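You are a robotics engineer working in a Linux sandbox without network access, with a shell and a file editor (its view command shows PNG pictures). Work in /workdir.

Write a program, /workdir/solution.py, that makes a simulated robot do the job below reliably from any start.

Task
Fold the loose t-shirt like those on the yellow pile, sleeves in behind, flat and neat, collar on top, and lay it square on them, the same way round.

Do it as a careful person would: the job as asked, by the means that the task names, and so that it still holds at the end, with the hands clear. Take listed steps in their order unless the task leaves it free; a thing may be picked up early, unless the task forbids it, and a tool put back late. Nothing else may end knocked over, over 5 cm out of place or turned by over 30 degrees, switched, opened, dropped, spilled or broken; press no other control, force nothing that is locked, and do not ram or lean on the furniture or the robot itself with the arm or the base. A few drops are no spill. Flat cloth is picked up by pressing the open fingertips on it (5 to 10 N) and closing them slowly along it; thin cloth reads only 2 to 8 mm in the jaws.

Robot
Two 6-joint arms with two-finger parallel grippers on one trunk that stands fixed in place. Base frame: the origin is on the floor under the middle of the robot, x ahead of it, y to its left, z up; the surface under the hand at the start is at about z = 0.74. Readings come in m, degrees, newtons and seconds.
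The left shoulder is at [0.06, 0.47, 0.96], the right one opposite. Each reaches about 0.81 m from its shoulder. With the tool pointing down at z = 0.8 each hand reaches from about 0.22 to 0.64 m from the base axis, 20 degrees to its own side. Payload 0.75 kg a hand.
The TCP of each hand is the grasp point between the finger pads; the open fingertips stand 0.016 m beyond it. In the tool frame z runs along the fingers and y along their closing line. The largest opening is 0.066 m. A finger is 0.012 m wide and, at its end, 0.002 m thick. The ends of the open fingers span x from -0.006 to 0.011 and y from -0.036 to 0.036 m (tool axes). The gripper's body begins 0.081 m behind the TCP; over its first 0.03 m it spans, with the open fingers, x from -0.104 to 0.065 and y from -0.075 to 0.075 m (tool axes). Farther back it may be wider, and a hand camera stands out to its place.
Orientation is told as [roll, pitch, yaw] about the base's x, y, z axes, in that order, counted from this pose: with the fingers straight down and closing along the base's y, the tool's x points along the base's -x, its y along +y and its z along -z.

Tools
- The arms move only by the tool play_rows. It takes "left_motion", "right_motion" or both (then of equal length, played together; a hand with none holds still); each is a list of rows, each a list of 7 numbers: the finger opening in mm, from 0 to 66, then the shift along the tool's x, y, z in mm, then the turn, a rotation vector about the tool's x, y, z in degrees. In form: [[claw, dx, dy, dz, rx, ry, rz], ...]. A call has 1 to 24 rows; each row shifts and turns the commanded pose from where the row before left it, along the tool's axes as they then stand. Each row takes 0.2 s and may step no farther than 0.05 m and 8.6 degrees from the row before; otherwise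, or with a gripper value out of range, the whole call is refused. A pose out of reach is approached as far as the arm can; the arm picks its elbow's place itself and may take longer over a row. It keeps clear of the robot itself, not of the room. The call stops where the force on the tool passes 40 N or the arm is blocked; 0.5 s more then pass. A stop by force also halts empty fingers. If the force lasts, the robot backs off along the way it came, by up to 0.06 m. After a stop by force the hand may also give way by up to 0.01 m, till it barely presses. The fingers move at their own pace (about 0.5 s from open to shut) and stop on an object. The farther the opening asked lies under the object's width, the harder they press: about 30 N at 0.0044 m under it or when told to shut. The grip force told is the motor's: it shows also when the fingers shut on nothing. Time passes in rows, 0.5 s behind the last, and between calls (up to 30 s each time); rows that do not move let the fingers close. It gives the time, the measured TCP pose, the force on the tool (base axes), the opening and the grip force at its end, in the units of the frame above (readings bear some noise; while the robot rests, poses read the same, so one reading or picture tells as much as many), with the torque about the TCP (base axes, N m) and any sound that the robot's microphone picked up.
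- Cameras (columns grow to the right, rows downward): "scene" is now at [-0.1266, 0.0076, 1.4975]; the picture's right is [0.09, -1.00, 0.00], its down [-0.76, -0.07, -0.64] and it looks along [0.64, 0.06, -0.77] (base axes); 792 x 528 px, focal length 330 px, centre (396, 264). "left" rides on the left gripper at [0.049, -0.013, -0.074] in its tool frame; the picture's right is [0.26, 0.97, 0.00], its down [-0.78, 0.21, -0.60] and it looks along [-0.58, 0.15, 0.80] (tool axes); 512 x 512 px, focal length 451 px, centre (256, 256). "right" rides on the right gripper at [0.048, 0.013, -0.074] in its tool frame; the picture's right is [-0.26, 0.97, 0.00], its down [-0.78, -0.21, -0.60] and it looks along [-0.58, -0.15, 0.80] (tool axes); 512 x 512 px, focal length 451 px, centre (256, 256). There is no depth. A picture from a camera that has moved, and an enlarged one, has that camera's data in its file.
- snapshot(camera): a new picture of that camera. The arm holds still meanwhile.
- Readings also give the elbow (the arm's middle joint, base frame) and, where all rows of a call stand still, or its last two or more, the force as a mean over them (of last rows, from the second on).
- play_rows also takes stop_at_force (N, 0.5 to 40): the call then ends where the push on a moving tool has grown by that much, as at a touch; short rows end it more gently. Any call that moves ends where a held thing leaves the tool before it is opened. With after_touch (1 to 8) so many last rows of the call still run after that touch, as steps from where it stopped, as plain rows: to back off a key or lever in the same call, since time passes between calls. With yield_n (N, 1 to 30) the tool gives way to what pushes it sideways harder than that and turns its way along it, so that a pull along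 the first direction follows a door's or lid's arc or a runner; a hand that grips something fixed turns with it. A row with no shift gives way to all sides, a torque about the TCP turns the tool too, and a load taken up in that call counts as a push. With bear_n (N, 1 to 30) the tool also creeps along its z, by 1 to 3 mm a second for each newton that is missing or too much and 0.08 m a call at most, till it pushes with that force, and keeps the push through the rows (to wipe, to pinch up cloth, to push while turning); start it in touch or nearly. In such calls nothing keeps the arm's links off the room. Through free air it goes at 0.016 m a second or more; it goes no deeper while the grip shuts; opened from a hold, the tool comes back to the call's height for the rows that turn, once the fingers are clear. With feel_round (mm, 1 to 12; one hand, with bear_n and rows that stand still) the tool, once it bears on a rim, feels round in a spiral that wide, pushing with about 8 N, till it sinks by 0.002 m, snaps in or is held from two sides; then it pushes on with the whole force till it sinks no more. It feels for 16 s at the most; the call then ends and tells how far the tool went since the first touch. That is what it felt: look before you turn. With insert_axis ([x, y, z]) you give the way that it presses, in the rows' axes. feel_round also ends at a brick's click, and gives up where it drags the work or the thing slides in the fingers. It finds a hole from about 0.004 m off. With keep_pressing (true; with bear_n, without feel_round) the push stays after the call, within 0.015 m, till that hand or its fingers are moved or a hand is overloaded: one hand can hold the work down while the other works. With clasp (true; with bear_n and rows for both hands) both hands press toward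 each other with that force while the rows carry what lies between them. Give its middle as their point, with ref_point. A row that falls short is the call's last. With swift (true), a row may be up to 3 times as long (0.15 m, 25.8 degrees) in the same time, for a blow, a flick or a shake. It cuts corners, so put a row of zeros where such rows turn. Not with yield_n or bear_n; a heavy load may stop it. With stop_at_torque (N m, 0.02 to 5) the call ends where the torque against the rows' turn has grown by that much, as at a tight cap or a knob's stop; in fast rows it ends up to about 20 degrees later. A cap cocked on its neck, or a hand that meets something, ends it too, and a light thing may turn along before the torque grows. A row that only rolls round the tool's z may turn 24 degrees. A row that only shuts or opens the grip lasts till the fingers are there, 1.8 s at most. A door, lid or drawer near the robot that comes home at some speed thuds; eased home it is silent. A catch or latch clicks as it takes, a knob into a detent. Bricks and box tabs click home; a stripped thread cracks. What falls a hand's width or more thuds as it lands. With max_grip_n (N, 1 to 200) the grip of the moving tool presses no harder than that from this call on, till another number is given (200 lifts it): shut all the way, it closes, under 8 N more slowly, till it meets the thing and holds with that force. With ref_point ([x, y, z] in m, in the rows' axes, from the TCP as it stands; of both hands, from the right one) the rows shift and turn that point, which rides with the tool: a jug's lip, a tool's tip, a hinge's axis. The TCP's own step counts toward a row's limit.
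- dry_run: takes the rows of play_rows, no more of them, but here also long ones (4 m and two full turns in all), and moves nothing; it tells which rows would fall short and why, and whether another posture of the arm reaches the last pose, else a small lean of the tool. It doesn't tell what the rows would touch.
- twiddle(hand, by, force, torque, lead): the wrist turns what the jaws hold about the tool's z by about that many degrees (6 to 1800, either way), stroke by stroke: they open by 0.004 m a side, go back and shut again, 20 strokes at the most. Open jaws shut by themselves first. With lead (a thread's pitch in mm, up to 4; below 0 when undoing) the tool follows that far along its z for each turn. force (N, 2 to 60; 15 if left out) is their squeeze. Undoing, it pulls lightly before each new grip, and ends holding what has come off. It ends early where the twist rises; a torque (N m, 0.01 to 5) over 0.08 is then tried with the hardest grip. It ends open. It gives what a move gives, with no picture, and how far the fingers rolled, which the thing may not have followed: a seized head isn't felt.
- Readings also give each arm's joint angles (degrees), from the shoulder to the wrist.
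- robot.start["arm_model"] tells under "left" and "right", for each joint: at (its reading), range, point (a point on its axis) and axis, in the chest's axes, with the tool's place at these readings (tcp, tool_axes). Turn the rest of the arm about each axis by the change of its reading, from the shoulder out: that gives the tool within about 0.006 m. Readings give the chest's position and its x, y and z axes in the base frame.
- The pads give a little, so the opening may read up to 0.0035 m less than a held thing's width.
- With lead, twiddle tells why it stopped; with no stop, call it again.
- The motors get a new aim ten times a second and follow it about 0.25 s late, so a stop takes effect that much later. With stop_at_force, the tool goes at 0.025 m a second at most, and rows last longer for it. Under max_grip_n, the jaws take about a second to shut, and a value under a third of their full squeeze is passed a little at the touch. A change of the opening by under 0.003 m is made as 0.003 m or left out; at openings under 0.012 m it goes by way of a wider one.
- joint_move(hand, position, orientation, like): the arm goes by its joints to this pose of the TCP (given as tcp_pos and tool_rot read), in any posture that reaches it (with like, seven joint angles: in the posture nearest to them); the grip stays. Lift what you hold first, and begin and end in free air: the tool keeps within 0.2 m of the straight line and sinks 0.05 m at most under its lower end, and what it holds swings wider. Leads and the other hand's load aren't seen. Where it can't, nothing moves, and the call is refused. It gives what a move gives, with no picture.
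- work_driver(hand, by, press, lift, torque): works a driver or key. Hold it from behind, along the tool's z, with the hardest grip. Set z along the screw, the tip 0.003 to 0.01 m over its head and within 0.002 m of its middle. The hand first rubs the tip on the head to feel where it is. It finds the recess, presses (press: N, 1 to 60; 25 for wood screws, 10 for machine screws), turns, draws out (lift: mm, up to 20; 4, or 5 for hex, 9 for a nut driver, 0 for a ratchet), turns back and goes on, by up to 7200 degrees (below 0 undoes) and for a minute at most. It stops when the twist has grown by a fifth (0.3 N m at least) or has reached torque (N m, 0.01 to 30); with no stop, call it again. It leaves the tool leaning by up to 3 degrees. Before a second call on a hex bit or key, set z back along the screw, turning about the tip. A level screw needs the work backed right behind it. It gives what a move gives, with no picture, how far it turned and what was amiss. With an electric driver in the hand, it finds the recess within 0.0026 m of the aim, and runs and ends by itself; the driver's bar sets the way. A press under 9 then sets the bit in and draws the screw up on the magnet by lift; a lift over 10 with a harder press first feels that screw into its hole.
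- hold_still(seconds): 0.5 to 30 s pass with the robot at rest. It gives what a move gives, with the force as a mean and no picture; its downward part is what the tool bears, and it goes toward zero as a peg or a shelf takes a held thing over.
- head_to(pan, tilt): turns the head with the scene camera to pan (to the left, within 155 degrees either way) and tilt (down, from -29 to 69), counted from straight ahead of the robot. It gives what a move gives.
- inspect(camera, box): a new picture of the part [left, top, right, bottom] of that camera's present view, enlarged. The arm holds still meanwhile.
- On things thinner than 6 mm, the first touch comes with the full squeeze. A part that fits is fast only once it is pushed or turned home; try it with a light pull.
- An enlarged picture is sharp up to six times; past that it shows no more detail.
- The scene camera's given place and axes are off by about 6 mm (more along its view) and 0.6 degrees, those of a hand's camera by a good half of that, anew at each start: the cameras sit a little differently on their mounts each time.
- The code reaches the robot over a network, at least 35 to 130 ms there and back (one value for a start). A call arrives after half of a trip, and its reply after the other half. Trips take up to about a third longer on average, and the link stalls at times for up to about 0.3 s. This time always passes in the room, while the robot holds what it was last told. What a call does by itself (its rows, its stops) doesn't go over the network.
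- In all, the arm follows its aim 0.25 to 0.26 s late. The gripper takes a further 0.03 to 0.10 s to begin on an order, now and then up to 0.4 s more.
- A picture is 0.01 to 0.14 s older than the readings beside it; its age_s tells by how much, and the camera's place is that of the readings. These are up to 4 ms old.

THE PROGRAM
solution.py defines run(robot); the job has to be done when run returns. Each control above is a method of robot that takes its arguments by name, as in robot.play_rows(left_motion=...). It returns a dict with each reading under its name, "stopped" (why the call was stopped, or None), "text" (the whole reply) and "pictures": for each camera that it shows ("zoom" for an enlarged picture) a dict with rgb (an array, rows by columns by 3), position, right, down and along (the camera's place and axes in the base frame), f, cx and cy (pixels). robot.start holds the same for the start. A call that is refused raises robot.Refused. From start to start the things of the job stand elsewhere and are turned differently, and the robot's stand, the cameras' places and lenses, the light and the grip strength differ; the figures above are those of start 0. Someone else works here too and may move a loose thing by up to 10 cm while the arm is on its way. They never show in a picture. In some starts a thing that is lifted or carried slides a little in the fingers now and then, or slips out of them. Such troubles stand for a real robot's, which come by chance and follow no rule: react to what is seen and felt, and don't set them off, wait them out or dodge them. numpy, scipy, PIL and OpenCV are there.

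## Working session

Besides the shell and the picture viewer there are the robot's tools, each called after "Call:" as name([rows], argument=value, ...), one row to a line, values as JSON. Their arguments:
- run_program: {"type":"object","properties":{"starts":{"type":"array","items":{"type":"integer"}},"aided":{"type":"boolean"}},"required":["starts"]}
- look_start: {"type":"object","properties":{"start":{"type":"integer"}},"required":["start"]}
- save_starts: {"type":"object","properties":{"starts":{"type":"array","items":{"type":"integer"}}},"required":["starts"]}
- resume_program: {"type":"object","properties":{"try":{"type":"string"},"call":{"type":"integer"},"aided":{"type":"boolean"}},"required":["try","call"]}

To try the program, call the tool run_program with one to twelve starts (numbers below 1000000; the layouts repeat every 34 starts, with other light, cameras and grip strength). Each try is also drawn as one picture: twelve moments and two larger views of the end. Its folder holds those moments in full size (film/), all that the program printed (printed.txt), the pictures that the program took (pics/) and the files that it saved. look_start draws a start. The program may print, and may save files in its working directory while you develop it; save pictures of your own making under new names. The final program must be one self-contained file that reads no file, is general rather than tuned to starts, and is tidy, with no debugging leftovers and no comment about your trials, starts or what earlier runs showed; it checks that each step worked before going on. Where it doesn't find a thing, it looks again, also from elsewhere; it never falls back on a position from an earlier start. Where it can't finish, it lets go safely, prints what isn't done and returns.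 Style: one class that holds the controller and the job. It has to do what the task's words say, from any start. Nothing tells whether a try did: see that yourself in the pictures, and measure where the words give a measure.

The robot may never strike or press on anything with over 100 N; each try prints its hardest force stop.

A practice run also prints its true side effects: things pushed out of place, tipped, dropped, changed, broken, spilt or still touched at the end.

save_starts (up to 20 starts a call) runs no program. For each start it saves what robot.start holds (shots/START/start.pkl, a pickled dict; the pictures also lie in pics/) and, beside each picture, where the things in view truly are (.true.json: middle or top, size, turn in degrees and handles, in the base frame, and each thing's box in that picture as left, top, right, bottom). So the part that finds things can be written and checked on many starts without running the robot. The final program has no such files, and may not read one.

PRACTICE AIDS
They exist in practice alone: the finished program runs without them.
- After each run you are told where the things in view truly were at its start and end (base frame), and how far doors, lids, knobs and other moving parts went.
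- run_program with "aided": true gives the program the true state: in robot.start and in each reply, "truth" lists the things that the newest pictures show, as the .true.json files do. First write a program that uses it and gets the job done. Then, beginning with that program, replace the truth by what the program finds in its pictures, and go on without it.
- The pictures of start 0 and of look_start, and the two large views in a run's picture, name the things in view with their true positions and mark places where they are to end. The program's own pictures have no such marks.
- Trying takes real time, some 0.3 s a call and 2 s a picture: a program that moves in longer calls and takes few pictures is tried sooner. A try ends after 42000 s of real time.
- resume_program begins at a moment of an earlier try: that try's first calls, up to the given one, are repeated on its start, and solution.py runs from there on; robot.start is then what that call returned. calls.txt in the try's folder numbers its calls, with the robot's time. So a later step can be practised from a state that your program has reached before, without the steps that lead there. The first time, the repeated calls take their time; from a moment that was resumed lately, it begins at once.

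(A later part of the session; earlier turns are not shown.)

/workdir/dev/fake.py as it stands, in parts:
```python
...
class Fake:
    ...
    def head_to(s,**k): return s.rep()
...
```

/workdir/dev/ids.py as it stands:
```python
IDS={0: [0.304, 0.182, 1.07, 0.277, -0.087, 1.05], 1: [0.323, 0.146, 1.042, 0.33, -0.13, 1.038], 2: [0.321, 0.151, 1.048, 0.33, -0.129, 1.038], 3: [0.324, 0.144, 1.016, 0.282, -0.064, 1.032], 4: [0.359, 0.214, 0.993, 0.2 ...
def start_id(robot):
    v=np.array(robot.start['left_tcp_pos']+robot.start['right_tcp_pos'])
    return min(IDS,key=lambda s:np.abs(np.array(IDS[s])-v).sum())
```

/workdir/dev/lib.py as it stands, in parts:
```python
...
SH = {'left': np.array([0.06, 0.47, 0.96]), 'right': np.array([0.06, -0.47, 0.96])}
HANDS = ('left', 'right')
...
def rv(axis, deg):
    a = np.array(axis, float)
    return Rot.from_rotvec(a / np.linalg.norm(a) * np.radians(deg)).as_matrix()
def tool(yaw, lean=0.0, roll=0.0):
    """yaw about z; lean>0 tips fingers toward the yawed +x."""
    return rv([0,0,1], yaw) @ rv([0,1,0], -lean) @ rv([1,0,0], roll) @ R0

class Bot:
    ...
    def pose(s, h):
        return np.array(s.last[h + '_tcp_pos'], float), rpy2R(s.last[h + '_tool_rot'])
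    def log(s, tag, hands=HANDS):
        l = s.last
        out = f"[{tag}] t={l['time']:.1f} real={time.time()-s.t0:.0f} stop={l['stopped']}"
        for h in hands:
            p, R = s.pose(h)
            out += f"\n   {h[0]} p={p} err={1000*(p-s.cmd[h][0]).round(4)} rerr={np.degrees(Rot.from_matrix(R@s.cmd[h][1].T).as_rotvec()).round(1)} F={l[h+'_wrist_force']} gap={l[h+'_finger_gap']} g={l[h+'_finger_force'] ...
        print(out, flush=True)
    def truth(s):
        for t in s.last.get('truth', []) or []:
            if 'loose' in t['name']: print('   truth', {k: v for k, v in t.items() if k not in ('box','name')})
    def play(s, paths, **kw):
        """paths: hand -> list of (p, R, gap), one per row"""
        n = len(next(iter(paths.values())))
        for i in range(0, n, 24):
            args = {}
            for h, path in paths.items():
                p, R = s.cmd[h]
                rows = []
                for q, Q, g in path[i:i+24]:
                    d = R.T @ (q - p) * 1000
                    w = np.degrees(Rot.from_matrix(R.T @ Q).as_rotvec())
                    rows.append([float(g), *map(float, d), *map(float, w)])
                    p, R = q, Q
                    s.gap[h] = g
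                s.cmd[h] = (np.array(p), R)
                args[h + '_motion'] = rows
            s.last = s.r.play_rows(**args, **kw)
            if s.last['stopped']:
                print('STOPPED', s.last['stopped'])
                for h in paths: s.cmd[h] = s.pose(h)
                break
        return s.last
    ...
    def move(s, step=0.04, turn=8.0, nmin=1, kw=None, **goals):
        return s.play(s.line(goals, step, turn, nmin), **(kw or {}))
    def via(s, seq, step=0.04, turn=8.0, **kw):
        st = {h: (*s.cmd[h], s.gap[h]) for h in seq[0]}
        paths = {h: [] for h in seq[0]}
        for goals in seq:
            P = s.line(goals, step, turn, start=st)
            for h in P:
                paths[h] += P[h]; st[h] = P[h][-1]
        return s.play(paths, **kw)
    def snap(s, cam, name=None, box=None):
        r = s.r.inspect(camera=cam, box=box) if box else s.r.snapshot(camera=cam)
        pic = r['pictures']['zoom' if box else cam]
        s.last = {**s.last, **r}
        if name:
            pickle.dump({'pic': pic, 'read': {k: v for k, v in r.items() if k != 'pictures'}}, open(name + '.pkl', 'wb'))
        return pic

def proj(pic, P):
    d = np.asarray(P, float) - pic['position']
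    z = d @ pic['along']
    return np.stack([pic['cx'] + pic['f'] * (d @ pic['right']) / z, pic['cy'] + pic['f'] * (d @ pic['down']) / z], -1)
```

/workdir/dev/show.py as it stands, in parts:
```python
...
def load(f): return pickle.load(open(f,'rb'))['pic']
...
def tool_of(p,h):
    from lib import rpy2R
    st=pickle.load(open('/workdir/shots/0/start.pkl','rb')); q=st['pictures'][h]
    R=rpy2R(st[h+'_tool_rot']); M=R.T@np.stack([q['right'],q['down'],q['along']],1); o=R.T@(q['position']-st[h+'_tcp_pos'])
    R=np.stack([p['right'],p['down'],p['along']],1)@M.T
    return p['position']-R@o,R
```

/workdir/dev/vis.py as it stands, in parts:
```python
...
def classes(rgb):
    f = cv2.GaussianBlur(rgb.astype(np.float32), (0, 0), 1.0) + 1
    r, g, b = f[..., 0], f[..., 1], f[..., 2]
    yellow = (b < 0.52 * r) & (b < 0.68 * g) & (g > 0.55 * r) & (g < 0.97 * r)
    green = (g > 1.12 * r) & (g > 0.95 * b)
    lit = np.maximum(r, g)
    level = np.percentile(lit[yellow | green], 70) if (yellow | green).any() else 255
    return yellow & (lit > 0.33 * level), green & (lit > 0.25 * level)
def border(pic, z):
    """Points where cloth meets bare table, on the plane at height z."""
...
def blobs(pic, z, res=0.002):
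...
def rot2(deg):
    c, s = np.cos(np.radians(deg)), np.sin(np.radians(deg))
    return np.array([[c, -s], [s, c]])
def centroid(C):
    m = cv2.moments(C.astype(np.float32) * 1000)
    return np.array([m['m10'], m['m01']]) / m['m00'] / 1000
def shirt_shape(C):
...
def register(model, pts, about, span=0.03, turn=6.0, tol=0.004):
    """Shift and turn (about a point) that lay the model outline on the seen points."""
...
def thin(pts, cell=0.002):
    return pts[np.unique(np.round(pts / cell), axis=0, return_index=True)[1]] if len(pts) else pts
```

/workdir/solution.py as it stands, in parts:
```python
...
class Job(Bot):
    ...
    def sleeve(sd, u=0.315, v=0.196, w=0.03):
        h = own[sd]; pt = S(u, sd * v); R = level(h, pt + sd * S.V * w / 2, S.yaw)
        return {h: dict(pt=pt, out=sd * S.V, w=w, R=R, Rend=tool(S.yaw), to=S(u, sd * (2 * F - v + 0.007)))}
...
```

View /workdir/view/a.png

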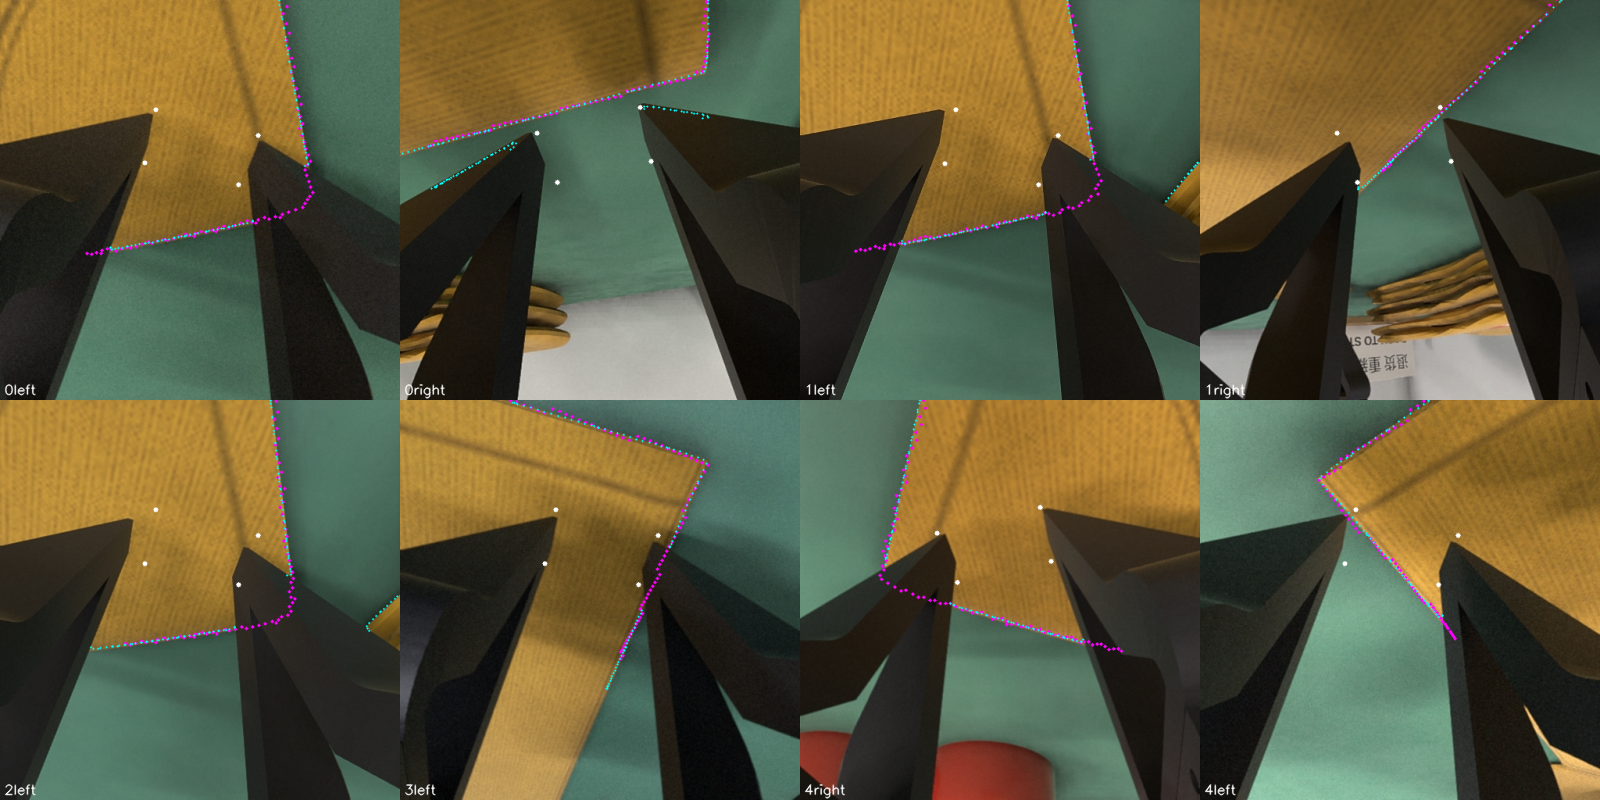

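```bash
cd /workdir/dev; python3 - <<'EOF'
s=open('lib.py').read()
s=s.replace("""            if s.last['stopped']:
                print('STOPPED', s.last['stopped'])
                for h in paths: s.cmd[h] = s.pose(h)
                break""","""            note = [x for x in s.last['text'].split('\\n') if x and not x.startswith(('left_', 'right_', 'time', 'chest', 'head', 'left joints', 'right joints', 'stops so far', 'truth'))]
            if note: print('   NOTE', note, {k: v for k, v in s.last.items() if k not in s.r.start and k not in ('pictures',) and 'joints allow' not in k and 'mean' not in k})
            if s.last['stopped'] or any('short' in x for x in note):
                for h in paths: s.cmd[h] = s.pose(h)
                break""")
open('lib.py','w').write(s)
s=open('vis.py').read()
s=s.replace("yellow & (lit > 0.33 * level)","yellow & (lit > 0.4 * level)")
s+='''
def apex_shift(pic, p, R, gap):
    """How far the camera's place must be shifted for the fingertips to show where they are."""
    f = cv2.GaussianBlur(pic['rgb'].astype(np.float32), (0, 0), 1.0)
    lit = f[..., :2].max(-1)
    tips = np.array([p + R @ [0.011, sg * gap / 2, 0.016] for sg in (-1, 1)])
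    offs = []
    for uv, way in zip(proj(pic, tips), ([0.6, -0.8], [-0.6, -0.8])):
        u0, v0 = int(uv[0]) - 45, int(uv[1]) - 45
        win = lit[max(v0, 0):v0 + 90, max(u0, 0):u0 + 90]
        if win.size < 8100: return None
        lo, hi = np.percentile(win, 3), np.percentile(win, 70)
        dark = cv2.morphologyEx((win < lo + 0.4 * (hi - lo)).astype(np.uint8), cv2.MORPH_OPEN, np.ones((3, 3), np.uint8))
        v, u = np.nonzero(dark)
        if len(u) < 50: return None
        k = np.argmax(u * way[0] + v * way[1])
        offs.append(np.array([u0 + u[k], v0 + v[k]]) - uv)
    if np.linalg.norm(offs[0] - offs[1]) > 20: return None
    return -np.mean(offs, 0) * ((tips.mean(0) - pic['position']) @ pic['along']) / pic['f']
def fit_line(a, b, tol=0.004):
    k = np.array([0.0, np.median(b)])
    for t in (0.03, 0.015, 0.008, tol):
        w = 1 / (1 + ((b - np.polyval(k, a)) / t) ** 2)
        k = np.polyfit(a, b, 1, w=w)
    return k
def rect(C, yaw):
    """Four straight sides of an outline whose long axis is near yaw; corners near-left, near-right, far-right, far-left."""
    c = centroid(C)
    for _ in range(2):
        L = (C - c) @ rot2(yaw); lo, hi = np.percentile(L, [4, 96], axis=0); m, e = (lo + hi) / 2, (hi - lo) / 2
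        N = (L - m) / e
        sides = [fit_line(*L[(sg * N[:, 1] > 0.3) & (np.abs(N[:, 0]) < 0.78)].T) for sg in (1, -1)]
        ends = [fit_line(*L[(sg * N[:, 0] > 0.3) & (np.abs(N[:, 1]) < 0.7)].T[::-1]) for sg in (-1, 1)]
        K = []
        for i, j in ((0, 0), (1, 0), (1, 1), (0, 1)):
            u = (ends[j][0] * sides[i][1] + ends[j][1]) / (1 - ends[j][0] * sides[i][0])
            K.append(c + rot2(yaw) @ [u, np.polyval(sides[i], u)])
        yaw = yaw + np.degrees(np.arctan((sides[0][0] + sides[1][0]) / 2))
    return np.array(K), yaw
'''
open('vis.py','w').write(s)
EOF
cat > lib2.py <<'EOF'
import builtins
_LOG = open('log.txt', 'w')
def print(*a, **k):
    builtins.print(*a, file=_LOG, flush=True)
UP = np.array([0, 0, 1.0]); ZT = 0.741; REACH = 0.597; TIP = np.array([0.004, 0, 0.016])
def dirv(deg): return np.array([np.cos(np.radians(deg)), np.sin(np.radians(deg)), 0.0])
def reach_ok(h, tip, R): return np.linalg.norm(tip - R @ TIP - 0.2 * R[:, 2] - SH[h]) <= REACH
def leaned(h, tip, R):
    d = tip - SH[h]; d[2] = 0; ax = np.cross(d, UP)
    for a in range(0, 70):
        Q = rv(ax, a) @ R
        if reach_ok(h, tip, Q): break
    return Q
def level(h, tip, yaw, least=0):
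    sg = np.sign((tip - SH[h]) @ dirv(yaw))
    for a in range(least, 50):
        Q = tool(yaw, sg * a)
        if reach_ok(h, tip + 0.01 * UP, Q): break
    return Q
def P(tip, R, g): return (np.array(tip) - R @ TIP, R, g)
def PL(h, tip, R, g): return P(tip, leaned(h, np.array(tip), R), g)
def v3(p, z=ZT): return np.array([p[0], p[1], z])
class Frame:
    def __init__(s, o, yaw): s.o = v3(o); s.yaw = yaw; s.U = dirv(yaw); s.V = dirv(yaw + 90)
    def __call__(s, u, v, z=0.0): return s.o + u * s.U + v * s.V + z * UP
    def local(s, p): return (np.asarray(p)[..., :2] - s.o[:2]) @ rot2(s.yaw)
PARK = {'left': ([0.28, 0.49, 1.06], tool(-30), None), 'right': ([0.30, -0.30, 1.05], tool(30), None)}
class Job(Bot):
    k = 0
    def __init__(s, robot):
        super().__init__(robot); s.mount = {h: [] for h in HANDS}; s.bias = {h: np.zeros(3) for h in HANDS}
    def tip(s, h):
        p, R = s.pose(h); return p + R @ TIP
    def ctip(s, h):
        p, R = s.cmd[h]; return p + R @ TIP
    def look(s, name, park=True, z=0.744):
        if park:
            s.move(step=0.048, turn=8.5, **PARK)
            if max(np.linalg.norm(s.pose(h)[0] - s.cmd[h][0]) for h in HANDS) > 0.015:
                s.log('RESYNC'); s.cmd = {h: s.pose(h) for h in HANDS}
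        if not hasattr(s, 'box'):
            s.last = s.r.head_to(pan=15, tilt=50)
            pic = s.snap('scene')
            uv = proj(pic, [[0.2, -0.28, .74], [0.2, 0.6, .74], [0.8, -0.28, .74], [0.75, 0.6, .82]])
            s.box = [int(max(0, uv[:, 0].min())), int(max(0, uv[:, 1].min())), int(min(791, uv[:, 0].max())), int(min(527, uv[:, 1].max()))]
        s.k += 1
        pic = s.snap('scene', f'v{s.k:02d}_{name}', box=s.box); s.log(name, ()); s.truth()
        if park:
            B = [c for a, c in blobs(pic, z) if centroid(c)[1] < 0.33]
            s.outline = B[0] if B else None
        return pic
    def hand(s, h, name):
        s.k += 1
        pic = dict(s.snap(h, f'v{s.k:02d}_{name}_{h}'))
        gap = s.last[h + '_finger_gap']
        if gap > 0.012:
            d = apex_shift(pic, *s.pose(h), gap)
            if d is not None: s.mount[h].append(d)
        if s.mount[h]:
            d = np.median(s.mount[h], 0); pic['position'] = pic['position'] + d[0] * pic['right'] + d[1] * pic['down']
        return pic
    def slide(s, A, B, pts, top=0.0, press=0.008, yaws=None):
        """Press at two places of the cloth and take frame A to frame B."""
        turn = B.yaw - A.yaw; c = np.mean(list(pts.values()), 0)
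        n = int(max(abs(turn) / 7, max(np.linalg.norm(B(*p) - A(*p)) for p in pts.values()) / 0.022, 3)) + 1
        def at(f, z):
            F = Frame(A(*c) + f * (B(*c) - A(*c)), A.yaw + f * turn)
            return {h: PL(h, F(*(np.array(p) - c), z), tool((yaws or {'left': -45, 'right': 45})[h] + (f - 0.5) * turn), 30) for h, p in pts.items()}
        s.via([at(0, top + 0.06), at(0, top + 0.02)], step=0.047, turn=8.4)
        s.via([at(0, top + 0.004), at(0, -press), at(0, -press)] + [at(k / n, -press) for k in range(1, n + 1)] + [at(1, -press), at(1, top + 0.02), at(1, top + 0.06)], step=0.047, turn=8.4)
        s.log('slid')
    def aim(s, h, g, name, span):
        pic = s.hand(h, name); pts = thin(border(pic, ZT + g.get('zedge', 0.002)))
        about = g['mid0'][:2]
        guess = g['mid'][:2] - about
        pts = pts[np.linalg.norm(pts - g['mid'][:2], axis=1) < g.get('radius', 0.075)] if len(pts) else pts
        if len(pts) < 25: print('   no border', h); return
        t, a, q = register(s.outline, pts - guess, about, span=span)
        print(f'   aim {h} n={len(pts)} t={(t*1000).round(1)} total={((t+guess)*1000).round(1)} a={a:.1f} q={q:.2f} mount={(np.median(s.mount[h],0)*1000).round(1) if s.mount[h] else None}')
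        if q > 0.6: g['mid'] = v3(about + guess + t)
    def pinch(s, G, press=0.008, top=0.0):
        """G: hand -> dict(pt (inner finger), out (unit), w (m), R)"""
        for h, g in G.items():
            g['mid0'] = g['pt'] + g['out'] * g['w'] / 2; g['mid'] = g['mid0'].copy()
        s.via([{h: PL(h, g['mid'] + (top + z) * UP, g['R'], g['w'] * 1000) for h, g in G.items()} for z in (0.075, 0.028)], step=0.047, turn=8.4)
        s.log('above', G)
        for h, g in G.items(): s.aim(h, g, 'above', 0.028)
        todo = list(G)
        for attempt in range(3):
            paths = {}
            for h in todo:
                g = G[h]; c = v3(s.ctip(h) + g['mid'] - s.tip(h)) if attempt else g['mid']
                c = s.ctip(h) + np.clip(c - s.ctip(h), -0.03, 0.03); c = v3(c)
                pts = [v3(s.ctip(h), ZT + top + 0.012)] * (2 if attempt else 0) + [c + z * UP for z in (top + 0.018, top + 0.008, top / 2, -press)]
                paths[h] = [P(q, g['R'], g['w'] * 1000) for q in pts]
            s.play(paths); s.log('pressed', todo)
            bad = []
            for h in todo:
                g = G[h]; s.aim(h, g, 'pressed', 0.012)
                e = g['mid'] - s.tip(h); ea, eb = e @ g['out'], e @ np.cross(UP, g['out'])
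                print(f'   off {h} along={ea*1000:.1f} across={eb*1000:.1f}')
                if abs(ea) > g.get('tol', 0.004) or abs(eb) > 1.8 * g.get('tol', 0.004): bad.append(h)
            todo = bad
            if not todo: break
        n = int(max(g['w'] for g in G.values()) * 1000 - 9) // 5 + 1
        s.play({h: [(*s.cmd[h], x) for x in list(np.linspace(g['w'] * 1000, 9, n + 1)[1:]) + [0]] for h, g in G.items()})
        s.log('pinched', G)
        for h, g in G.items():
            s.hand(h, 'pinched'); g['at'] = v3(s.tip(h))
    def arc(s, G, n=14, hk=0.8, zend=0.016):
        """G: hand -> dict(at, travel, R, Rend)"""
        paths = {}
        for h, g in G.items():
            a = g['at']; b = a + g['travel']; d = np.linalg.norm(b - a) / 2
            w = Rot.from_matrix(g['R'].T @ g['Rend']).as_rotvec()
            path = []
            for k in range(1, n + 1):
                f = k / n; t = np.pi * f
                c = 0.5 * (f + (1 - np.cos(t)) / 2)
                tip = a + (b - a) * c + UP * (g.get('hk', hk) * d * np.sin(t) + g.get('zend', zend) * f + 0.003 * (1 - f))
                path.append({h: PL(h, tip, g['R'] @ Rot.from_rotvec(w * f).as_matrix(), 0)})
            paths[h] = path
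        s.via([{h: paths[h][k][h] for h in G} for k in range(n)], step=0.048, turn=8.5); s.log('arc', G)
    def release(s, G, w=24, ahead=0.008):
        seq = []
        for fwd, z, gap in ((0, 0, w), (0.3, 0.004, w), (0.8, 0.016, w), (1, 0.04, w), (1, 0.08, w)):
            seq.append({h: PL(h, s.ctip(h) + g['travel'] / np.linalg.norm(g['travel']) * ahead * fwd + z * UP, s.cmd[h][1], gap) for h, g in G.items()})
        s.via(seq, step=0.048, turn=8.5); s.log('released', ())
    def track(s, shape, F, keep):
        """The shirt's frame anew, from the part of its outline that is not folded."""
        M = shape['outline']; M = M[keep(M)]
        W = F.o[:2] + M @ rot2(F.yaw).T; about = W.mean(0)
        t, a, q = register(s.outline, W[::4], about, span=0.04, turn=12)
        o = (F.o[:2] - about - t) @ rot2(a) + about
        print('   track', t, a, q)
        return Frame(o, F.yaw - a)
EOF
cat > e4.py <<'EOF'
VAR = {  # turned, hem(mode,a,w), sleeve(a,w), hk, half(a,w), carry
 0: (1, ('v', 14, 20), (20, 26), 0.8, (22, 20), 'collar'),
 1: (1, ('v', 22, 20), (28, 24), 0.8, (16, 22), 'fold'),
 2: (1, ('d', 20, 26), (20, 26), 0.9, (28, 24), 'side'),
 3: (1, ('d', 28, 24), (28, 24), 0.9, (22, 20), 'collar'),
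 4: (1, ('v', 10, 16), (14, 20), 0.8, (12, 18), 'side'),
 5: (1, ('v', 18, 24), (24, 30), 0.95, (22, 26), 'fold'),
 6: (1, ('d', 14, 20), (14, 20), 0.7, (22, 20), 'collar_v'),
 7: (1, ('v', 16, 14), (20, 16), 0.9, (18, 16), 'side'),
 8: (0, ('d', 20, 26), (20, 26), 0.8, (22, 20), 'collar'),
 9: (0, ('d', 28, 24), (28, 24), 0.9, (22, 20), 'side'),
}
def run(robot):
    sid = start_id(robot); turned, hem, slv, hk, half, carry = VAR[sid]; print('start', sid, VAR[sid])
    b = Job(robot)
    b.look('start')
    pile = {'centre': [0.45, 0.45, 0.792], 'yaw': -90}
    for t in b.last.get('truth', []):
        if t['name'] == 'folded t-shirt' and t['centre'][2] > 0.785: pile = t
    sh = shirt_shape(b.outline); S = Frame(sh['o'], sh['yaw']); L = sh['length']; print({k: v for k, v in sh.items() if k != 'outline'})
    FW = 0.094
    def side(S, sd, hs, hh, ys, yh):
        out = sd * S.V; G = {}
        a, w = slv[0] / 1000, slv[1] / 1000
        o2 = dirv(S.yaw + sd * 76); pt = S(sh['tip'][0], sd * sh['tip'][1]) - o2 * a; v = abs(S.local(pt)[1])
        G[hs] = dict(pt=pt, out=o2, w=w, R=level(hs, pt + o2 * w / 2, ys - sd * 14), Rend=tool(ys + sd * 14), travel=-out * (2 * (v - FW) - 0.004), zend=0.018 if turned else 0.03)
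        if not turned: G[hs]['travel'] += out * 0.015
        mode, a, w = hem[0], hem[1] / 1000, hem[2] / 1000
        if mode == 'v':
            pt = S(0.011, sd * (sh['half'] - a)); o2 = out; R = level(hh, pt, yh); Rend = tool(yh)
        else:
            o2 = dirv(S.yaw + sd * 135); pt = S(0, sd * sh['half']) - o2 * a; R = level(hh, pt + o2 * w / 2, yh + sd * 45); Rend = tool(yh - sd * 20 * turned)
        v = abs(S.local(pt)[1])
        G[hh] = dict(pt=pt, out=o2, w=w, R=R, Rend=Rend, travel=-out * (2 * (v - FW) - 0.004), hk=hk + 0.1)
        b.pinch(G); b.arc(G, hk=hk); b.look('held', park=False); b.release(G); b.look('side')
    if turned:
        T = Frame((0.513, -0.19), 90)
        b.slide(S, T, {'left': (0.33, 0.09), 'right': (0.11, -0.09)}); b.look('turned')
        S = b.track(sh, T, lambda M: M[:, 0] > -1)
        side(S, 1, 'left', 'right', S.yaw - 180, S.yaw)
        S = b.track(sh, S, lambda M: M[:, 1] < -0.02)
        T = Frame((0.335, -0.18), 90)
        b.slide(S, T, {'left': (0.395, 0.01), 'right': (0.07, 0.0)}, top=0.008, yaws={'left': -60, 'right': 60}); b.look('nearer')
        S = b.track(sh, T, lambda M: M[:, 1] < -0.02)
        side(S, -1, 'left', 'right', S.yaw - 180, S.yaw)
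        K, yaw = rect(b.outline, S.yaw); S = Frame((K[0] + K[1]) / 2, yaw); print('strip', S.local(K))
        T = Frame((0.258, 0.0), 0)
        b.slide(S, T, {'left': (0.30, 0.0), 'right': (0.08, -0.0)} if 0 else {'left': (0.27, 0.06), 'right': (0.10, -0.06)}, top=0.015, yaws={'left': 0, 'right': 0}); b.look('back', z=0.748)
    else:
        T = Frame((0.283, 0.0), 0)
        b.slide(S, T, {'left': (0.25, 0.12), 'right': (0.15, -0.12)}); b.look('turned')
        S = b.track(sh, T, lambda M: M[:, 0] > -1)
        side(S, 1, 'left', 'right', S.yaw, S.yaw)
        S = b.track(sh, S, lambda M: M[:, 1] < -0.02)
        side(S, -1, 'right', 'left', S.yaw, S.yaw)
    K, yaw = rect(b.outline, 0); S = Frame((K[0] + K[1]) / 2, yaw); KL = S.local(K); print('strip', KL)
    a, w = half[0] / 1000, half[1] / 1000
    G = {}
    for h, sd, k in (('left', 1, KL[0]), ('right', -1, KL[1])):
        pt = S(k[0] + a, k[1] - sd * 0.024); R = tool(S.yaw - sd * 90, 30)
        G[h] = dict(pt=pt, out=-S.U, w=w, R=R, Rend=R, travel=S(L - 0.03 - a, sd * 0.068) - pt - S.U * w / 2 * 0, zend=0.03, zedge=0.004)
    b.pinch(G, top=0.008)
    for g in G.values(): g['travel'] -= S.U * 0.0
    b.arc(G, n=20, hk=0.85); b.look('held', park=False); b.release(G); b.look('half', z=0.753)
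    K, yaw = rect(b.outline, S.yaw); S = Frame(K.mean(0), yaw); print('packet', S.local(K))
    T = Frame((0.42, 0.06), 0)
    b.slide(S, T, {'left': (-0.055, 0.065), 'right': (-0.055, -0.065)}, top=0.03, press=0.004, yaws={'left': 90, 'right': -90} if 0 else {'left': -45, 'right': 45}) if 0 else None
    pts = {'left': (-0.06, 0.0)}
    b.slide(S, T, pts, top=0.03, press=0.003, yaws={'left': -35}); b.look('packet', z=0.753)
    K, yaw = rect(b.outline, 0); S = Frame(K.mean(0), yaw); KL = S.local(K); print('packet', KL)
    hl, hw = (KL[2, 0] + KL[3, 0]) / 2, (KL[0, 1] + KL[3, 1]) / 2
    Pf = Frame(pile['centre'], pile['yaw'] + 90); zp = 0.803 - ZT
    a, w = 0.045, 0.036
    if carry == 'collar': pt, out, y0, y1, fwd, ln, hp = S(hl - a - 0.008, 0), S.U, S.yaw + 90, Pf.yaw - 90, Pf.U, 2 * hl - a - 0.008, 0.1145
    if carry == 'collar_v': pt, out, y0, y1, fwd, ln, hp, w = S(hl - 0.03, -0.025), S.V, S.yaw + 0, Pf.yaw - 180, Pf.U, 2 * hl - 0.03, 0.1145, 0.05
    if carry == 'fold': a = 0.036; pt, out, y0, y1, fwd, ln, hp = S(-hl + a, 0), -S.U, S.yaw + 90, Pf.yaw - 90, -Pf.U, 2 * hl - a, 0.1145
    if carry == 'side': a = 0.036; pt, out, y0, y1, fwd, ln, hp = S(0.01, hw - a), S.V, S.yaw, Pf.yaw, -Pf.V, 2 * hw - a, 0.0945
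    g = dict(pt=pt, out=out, w=w, R=level('left', pt + out * w / 2, y0), zedge=0.008, tol=0.007, radius=0.13)
    b.pinch({'left': g}, top=0.025, press=0.006)
    back = -S.U if carry == 'collar_v' else -out
    seq = []
    for f in np.linspace(0.1, 1, 10):
        seq.append({'left': PL('left', g['at'] + back * ln * (1 - (1 - f ** 1.25) ** 0.8) * 0.9 * (0.2 if carry == 'fold' and 0 else 1) + UP * ln * f, g['R'], 0)})
    top = seq[-1]['left'][0] + seq[-1]['left'][1] @ TIP
    top[2] = ZT + ln + zp + 0.04
    seq.append({'left': PL('left', top, g['R'], 0)})
    b.via(seq, step=0.03); b.log('hang', ['left'])
    b.move(right=([0.34, -0.22, 0.95], tool(80, 50), 66), step=0.047)
    b.hand('right', 'hang'); b.k += 1; b.snap('scene', f'v{b.k:02d}_hang'); b.truth()
    touch = Pf(0, 0, zp) - fwd * hp
    over = touch + UP * (ln + 0.035) + fwd * (0.03 if carry == 'side' else 0.0)
    lean = 22 if carry == 'side' else 0
    seq = [{'left': PL('left', top + (over - top) * f, tool(y0 + (y1 - y0) * f, 0, lean * f), 0)} for f in np.linspace(0, 1, 9)[1:]]
    b.via(seq, step=0.025, turn=8); b.log('over', ['left']); b.k += 1; b.snap('scene', f'v{b.k:02d}_over')
    seq = []
    for f in np.linspace(0, 1, 14)[1:]:
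        q = touch + fwd * (ln * f * 0.97 + (0.03 if carry == 'side' else 0.0) * (1 - f)) + UP * (ln * (1 - f ** 1.15) ** (1 / 1.15) + 0.022 * f)
        seq.append({'left': PL('left', q, tool(y1, 0, lean * (1 - f)), 0)})
    b.via(seq, step=0.03); b.log('laid', ['left']); b.look('laid', park=False)
    b.release({'left': dict(travel=fwd)}, w=45, ahead=0.015)
    b.look('end'); b.snap('scene', 'v99_end', box=[int(x) for x in np.r_[proj(b.snap('scene'), Pf(0, 0, zp)) - [90, 60], proj(b.snap('scene'), Pf(0, 0, zp)) + [90, 60]]])
EOF
cat lib.py ids.py vis.py lib2.py e4.py > ../solution.py
cat > t2.py <<'EOF'
from lib import *
exec(open('vis.py').read())
from show import *
for f in sorted(glob.glob('../runs/004_start*/v*_above_*.pkl')):
    p=load(f); h=f[:-4].split('_')[-1]; d=apex_shift(p,*tool_of(p,h),0.029)
    print(f[17:],None if d is None else (d*1000).round(1),end='; ')
p=load('../runs/004_start4/v13_side.pkl'); K,y=rect(blobs(p,0.748)[0][1],0); print(K,y)
EOF
python3 t2.py; python3 fake.py 0 2 8 2>&1 | tail -30
```

```text
0/v02_above_left.pkl [ 0.6 -1.2]; 0/v03_above_right.pkl [1.1 0.5]; 0/v08_above_right.pkl [1.1 0.4]; 0/v09_above_left.pkl [ 0.5 -1.4]; 1/v02_above_left.pkl None; 1/v03_above_right.pkl [-2.1 -2.8]; 1/v08_above_right.pkl None; 1/v09_above_left.pkl [ 2.5 -0.5]; 2/v02_above_left.pkl None; 2/v06_above_left.pkl None; 2/v10_above_right.pkl None; 3/v02_above_left.pkl [ 0.7 -2. ]; 3/v06_above_left.pkl None; 4/v02_above_right.pkl [-1.5 -0.5]; 4/v03_above_left.pkl [ 2.3 -1.6]; 4/v08_above_left.pkl None; 4/v09_above_right.pkl None; 5/v03_above_left.pkl [ 2.4 -3. ]; 5/v04_above_right.pkl [ 0.  -1.4]; [[ 0.2419  0.0566]
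 [ 0.2764 -0.103 ]
 [ 0.6849  0.0045]
 [ 0.6486  0.1776]] 15.660897068176862
  table right [ 0.634 -0.001  0.793] 0.740
  table right [0.638 0.    0.78 ] 0.718
  table right [0.638 0.    0.78 ] 0.718
  table right [0.64  0.001 0.783] 0.718
  table right [0.644 0.002 0.795] 0.726
  table left [0.622 0.083 0.744] 0.735
  table left [0.622 0.083 0.744] 0.735
  table left [0.622 0.083 0.744] 0.735
  table left [0.622 0.083 0.744] 0.735
  table left [0.622 0.083 0.744] 0.735
  table left [0.622 0.083 0.744] 0.735
  table left [0.622 0.083 0.744] 0.735
  table left [0.622 0.083 0.744] 0.735
  table right [ 0.623 -0.001  0.782] 0.744
  table right [ 0.623 -0.001  0.782] 0.744
  table left [0.611 0.088 0.744] 0.735
  table left [0.611 0.088 0.744] 0.735
  table left [0.611 0.088 0.744] 0.735
  table left [0.611 0.088 0.744] 0.735
  table left [0.611 0.088 0.744] 0.735
  table left [0.611 0.088 0.744] 0.735
  table left [0.611 0.088 0.744] 0.735
  table left [0.611 0.088 0.744] 0.735
0 time 123.1 calls 89
2 time 114.0 calls 82
8 time 100.8 calls 79
```

```bash
cd /workdir/dev; wc -l *.py; cat lib.py; cat ids.py | head -30
```

```text
   21 e1.py
   31 e2.py
   44 e3.py
  101 e4.py
   43 fake.py
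   33 geo.py
    4 ids.py
  101 lib.py
  136 lib2.py
   16 mont.py
   32 show.py
   28 t1.py
    7 t2.py
  105 vis.py
  702 total
import time, pickle
import numpy as np
import cv2
from scipy.spatial.transform import Rotation as Rot, Slerp

R0 = np.diag([-1.0, 1.0, -1.0])
SH = {'left': np.array([0.06, 0.47, 0.96]), 'right': np.array([0.06, -0.47, 0.96])}
HANDS = ('left', 'right')
np.set_printoptions(precision=4, suppress=True, linewidth=200)

def rpy2R(rpy):
    return Rot.from_euler('xyz', rpy, degrees=True).as_matrix() @ R0
def R2rpy(R):
    return Rot.from_matrix(R @ R0).as_euler('xyz', degrees=True)
def rv(axis, deg):
    a = np.array(axis, float)
    return Rot.from_rotvec(a / np.linalg.norm(a) * np.radians(deg)).as_matrix()
def tool(yaw, lean=0.0, roll=0.0):
    """yaw about z; lean>0 tips fingers toward the yawed +x."""
    return rv([0,0,1], yaw) @ rv([0,1,0], -lean) @ rv([1,0,0], roll) @ R0

class Bot:
    def __init__(s, robot):
        s.r = robot
        s.last = robot.start
        s.cmd = {h: s.pose(h) for h in HANDS}
        s.gap = {h: (66.0 if robot.start[h+'_finger_gap'] > 0.06 else (0.0 if robot.start[h+'_finger_force']>3 else 1000*robot.start[h+'_finger_gap'])) for h in HANDS}
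        s.t0 = time.time()
        s.n = 0
    def pose(s, h):
        return np.array(s.last[h + '_tcp_pos'], float), rpy2R(s.last[h + '_tool_rot'])
    def log(s, tag, hands=HANDS):
        l = s.last
        out = f"[{tag}] t={l['time']:.1f} real={time.time()-s.t0:.0f} stop={l['stopped']}"
        for h in hands:
            p, R = s.pose(h)
            out += f"\n   {h[0]} p={p} err={1000*(p-s.cmd[h][0]).round(4)} rerr={np.degrees(Rot.from_matrix(R@s.cmd[h][1].T).as_rotvec()).round(1)} F={l[h+'_wrist_force']} gap={l[h+'_finger_gap']} g={l[h+'_finger_force']}"
        print(out, flush=True)
    def truth(s):
        for t in s.last.get('truth', []) or []:
            if 'loose' in t['name']: print('   truth', {k: v for k, v in t.items() if k not in ('box','name')})
    def play(s, paths, **kw):
        """paths: hand -> list of (p, R, gap), one per row"""
        n = len(next(iter(paths.values())))
        for i in range(0, n, 24):
            args = {}
            for h, path in paths.items():
                p, R = s.cmd[h]
                rows = []
                for q, Q, g in path[i:i+24]:
                    d = R.T @ (q - p) * 1000
                    w = np.degrees(Rot.from_matrix(R.T @ Q).as_rotvec())
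                    rows.append([float(g), *map(float, d), *map(float, w)])
                    p, R = q, Q
                    s.gap[h] = g
                s.cmd[h] = (np.array(p), R)
                args[h + '_motion'] = rows
            s.last = s.r.play_rows(**args, **kw)
            note = [x for x in s.last['text'].split('\n') if x and not x.startswith(('left_', 'right_', 'time', 'chest', 'head', 'left joints', 'right joints', 'stops so far', 'truth'))]
            if note: print('   NOTE', note, {k: v for k, v in s.last.items() if k not in s.r.start and k not in ('pictures',) and 'joints allow' not in k and 'mean' not in k})
            if s.last['stopped'] or any('short' in x for x in note):
                for h in paths: s.cmd[h] = s.pose(h)
                break
        return s.last
    def line(s, goals, step=0.04, turn=8.0, nmin=1, start=None):
        n = nmin
        st = start or {h: (*s.cmd[h], s.gap[h]) for h in goals}
        G = {}
        for h, (q, Q, g) in goals.items():
            p, R, g0 = st[h]
            q = p if q is None else np.array(q, float); Q = R if Q is None else Q; g = g0 if g is None else g
            G[h] = (q, Q, g)
            n = max(n, int(np.ceil(np.linalg.norm(q - p) / step)), int(np.ceil(np.degrees(Rot.from_matrix(R.T @ Q).magnitude()) / turn)))
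        paths = {}
        for h, (q, Q, g) in G.items():
            p, R, g0 = st[h]
            w = Rot.from_matrix(R.T @ Q).as_rotvec()
            paths[h] = [(p + (q - p) * k / n, R @ Rot.from_rotvec(w * k / n).as_matrix(), g0 + (g - g0) * k / n) for k in range(1, n + 1)]
        return paths
    def move(s, step=0.04, turn=8.0, nmin=1, kw=None, **goals):
        return s.play(s.line(goals, step, turn, nmin), **(kw or {}))
    def via(s, seq, step=0.04, turn=8.0, **kw):
        st = {h: (*s.cmd[h], s.gap[h]) for h in seq[0]}
        paths = {h: [] for h in seq[0]}
        for goals in seq:
            P = s.line(goals, step, turn, start=st)
            for h in P:
                paths[h] += P[h]; st[h] = P[h][-1]
        return s.play(paths, **kw)
    def snap(s, cam, name=None, box=None):
        r = s.r.inspect(camera=cam, box=box) if box else s.r.snapshot(camera=cam)
        pic = r['pictures']['zoom' if box else cam]
        s.last = {**s.last, **r}
        if name:
            pickle.dump({'pic': pic, 'read': {k: v for k, v in r.items() if k != 'pictures'}}, open(name + '.pkl', 'wb'))
        return pic

def proj(pic, P):
    d = np.asarray(P, float) - pic['position']
    z = d @ pic['along']
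    return np.stack([pic['cx'] + pic['f'] * (d @ pic['right']) / z, pic['cy'] + pic['f'] * (d @ pic['down']) / z], -1)
IDS={0: [0.304, 0.182, 1.07, 0.277, -0.087, 1.05], 1: [0.323, 0.146, 1.042, 0.33, -0.13, 1.038], 2: [0.321, 0.151, 1.048, 0.33, -0.129, 1.038], 3: [0.324, 0.144, 1.016, 0.282, -0.064, 1.032], 4: [0.359, 0.214, 0.993, 0.281, -0.072, 1.066], 5: [0.325, 0.142, 1.059, 0.337, -0.109, 0.993], 6: [0.374, 0.188, 1.009, 0.335, -0.114, 0.99], 7: [0.352, 0.225, 0.981, 0.398, -0.127, 0.968], 8: [0.345, 0.237, 1.027, 0.399, -0.125, 0.968], 9: [0.322, 0.148, 1.044, 0.273, -0.098, 1.063], 10: [0.361, 0.211, 1.028, 0.335, -0.116, 1.044], 11: [0.32, 0.152, 1.046, 0.338, -0.108, 1.026], 12: [0.322, 0.146, 1.027, 0.343, -0.087, 0.995], 13: [0.366, 0.202, 0.98, 0.343, -0.086, 0.996], 14: [0.368, 0.199, 0.977, 0.283, -0.06, 1.032], 15: [0.425, 0.259, 1.013, 0.281, -0.068, 1.045], 16: [0.371, 0.194, 1.028, 0.34, -0.102, 1.031], 17: [0.321, 0.15, 1.015, 0.27, -0.105, 1.061], 18: [0.395, 0.255, 0.988, 0.338, -0.105, 0.997], 19: [0.388, 0.215, 0.999, 0.338, -0.103, 0.979]}
def start_id(robot):
    v=np.array(robot.start['left_tcp_pos']+robot.start['right_tcp_pos'])
    return min(IDS,key=lambda s:np.abs(np.array(IDS[s])-v).sum())
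```

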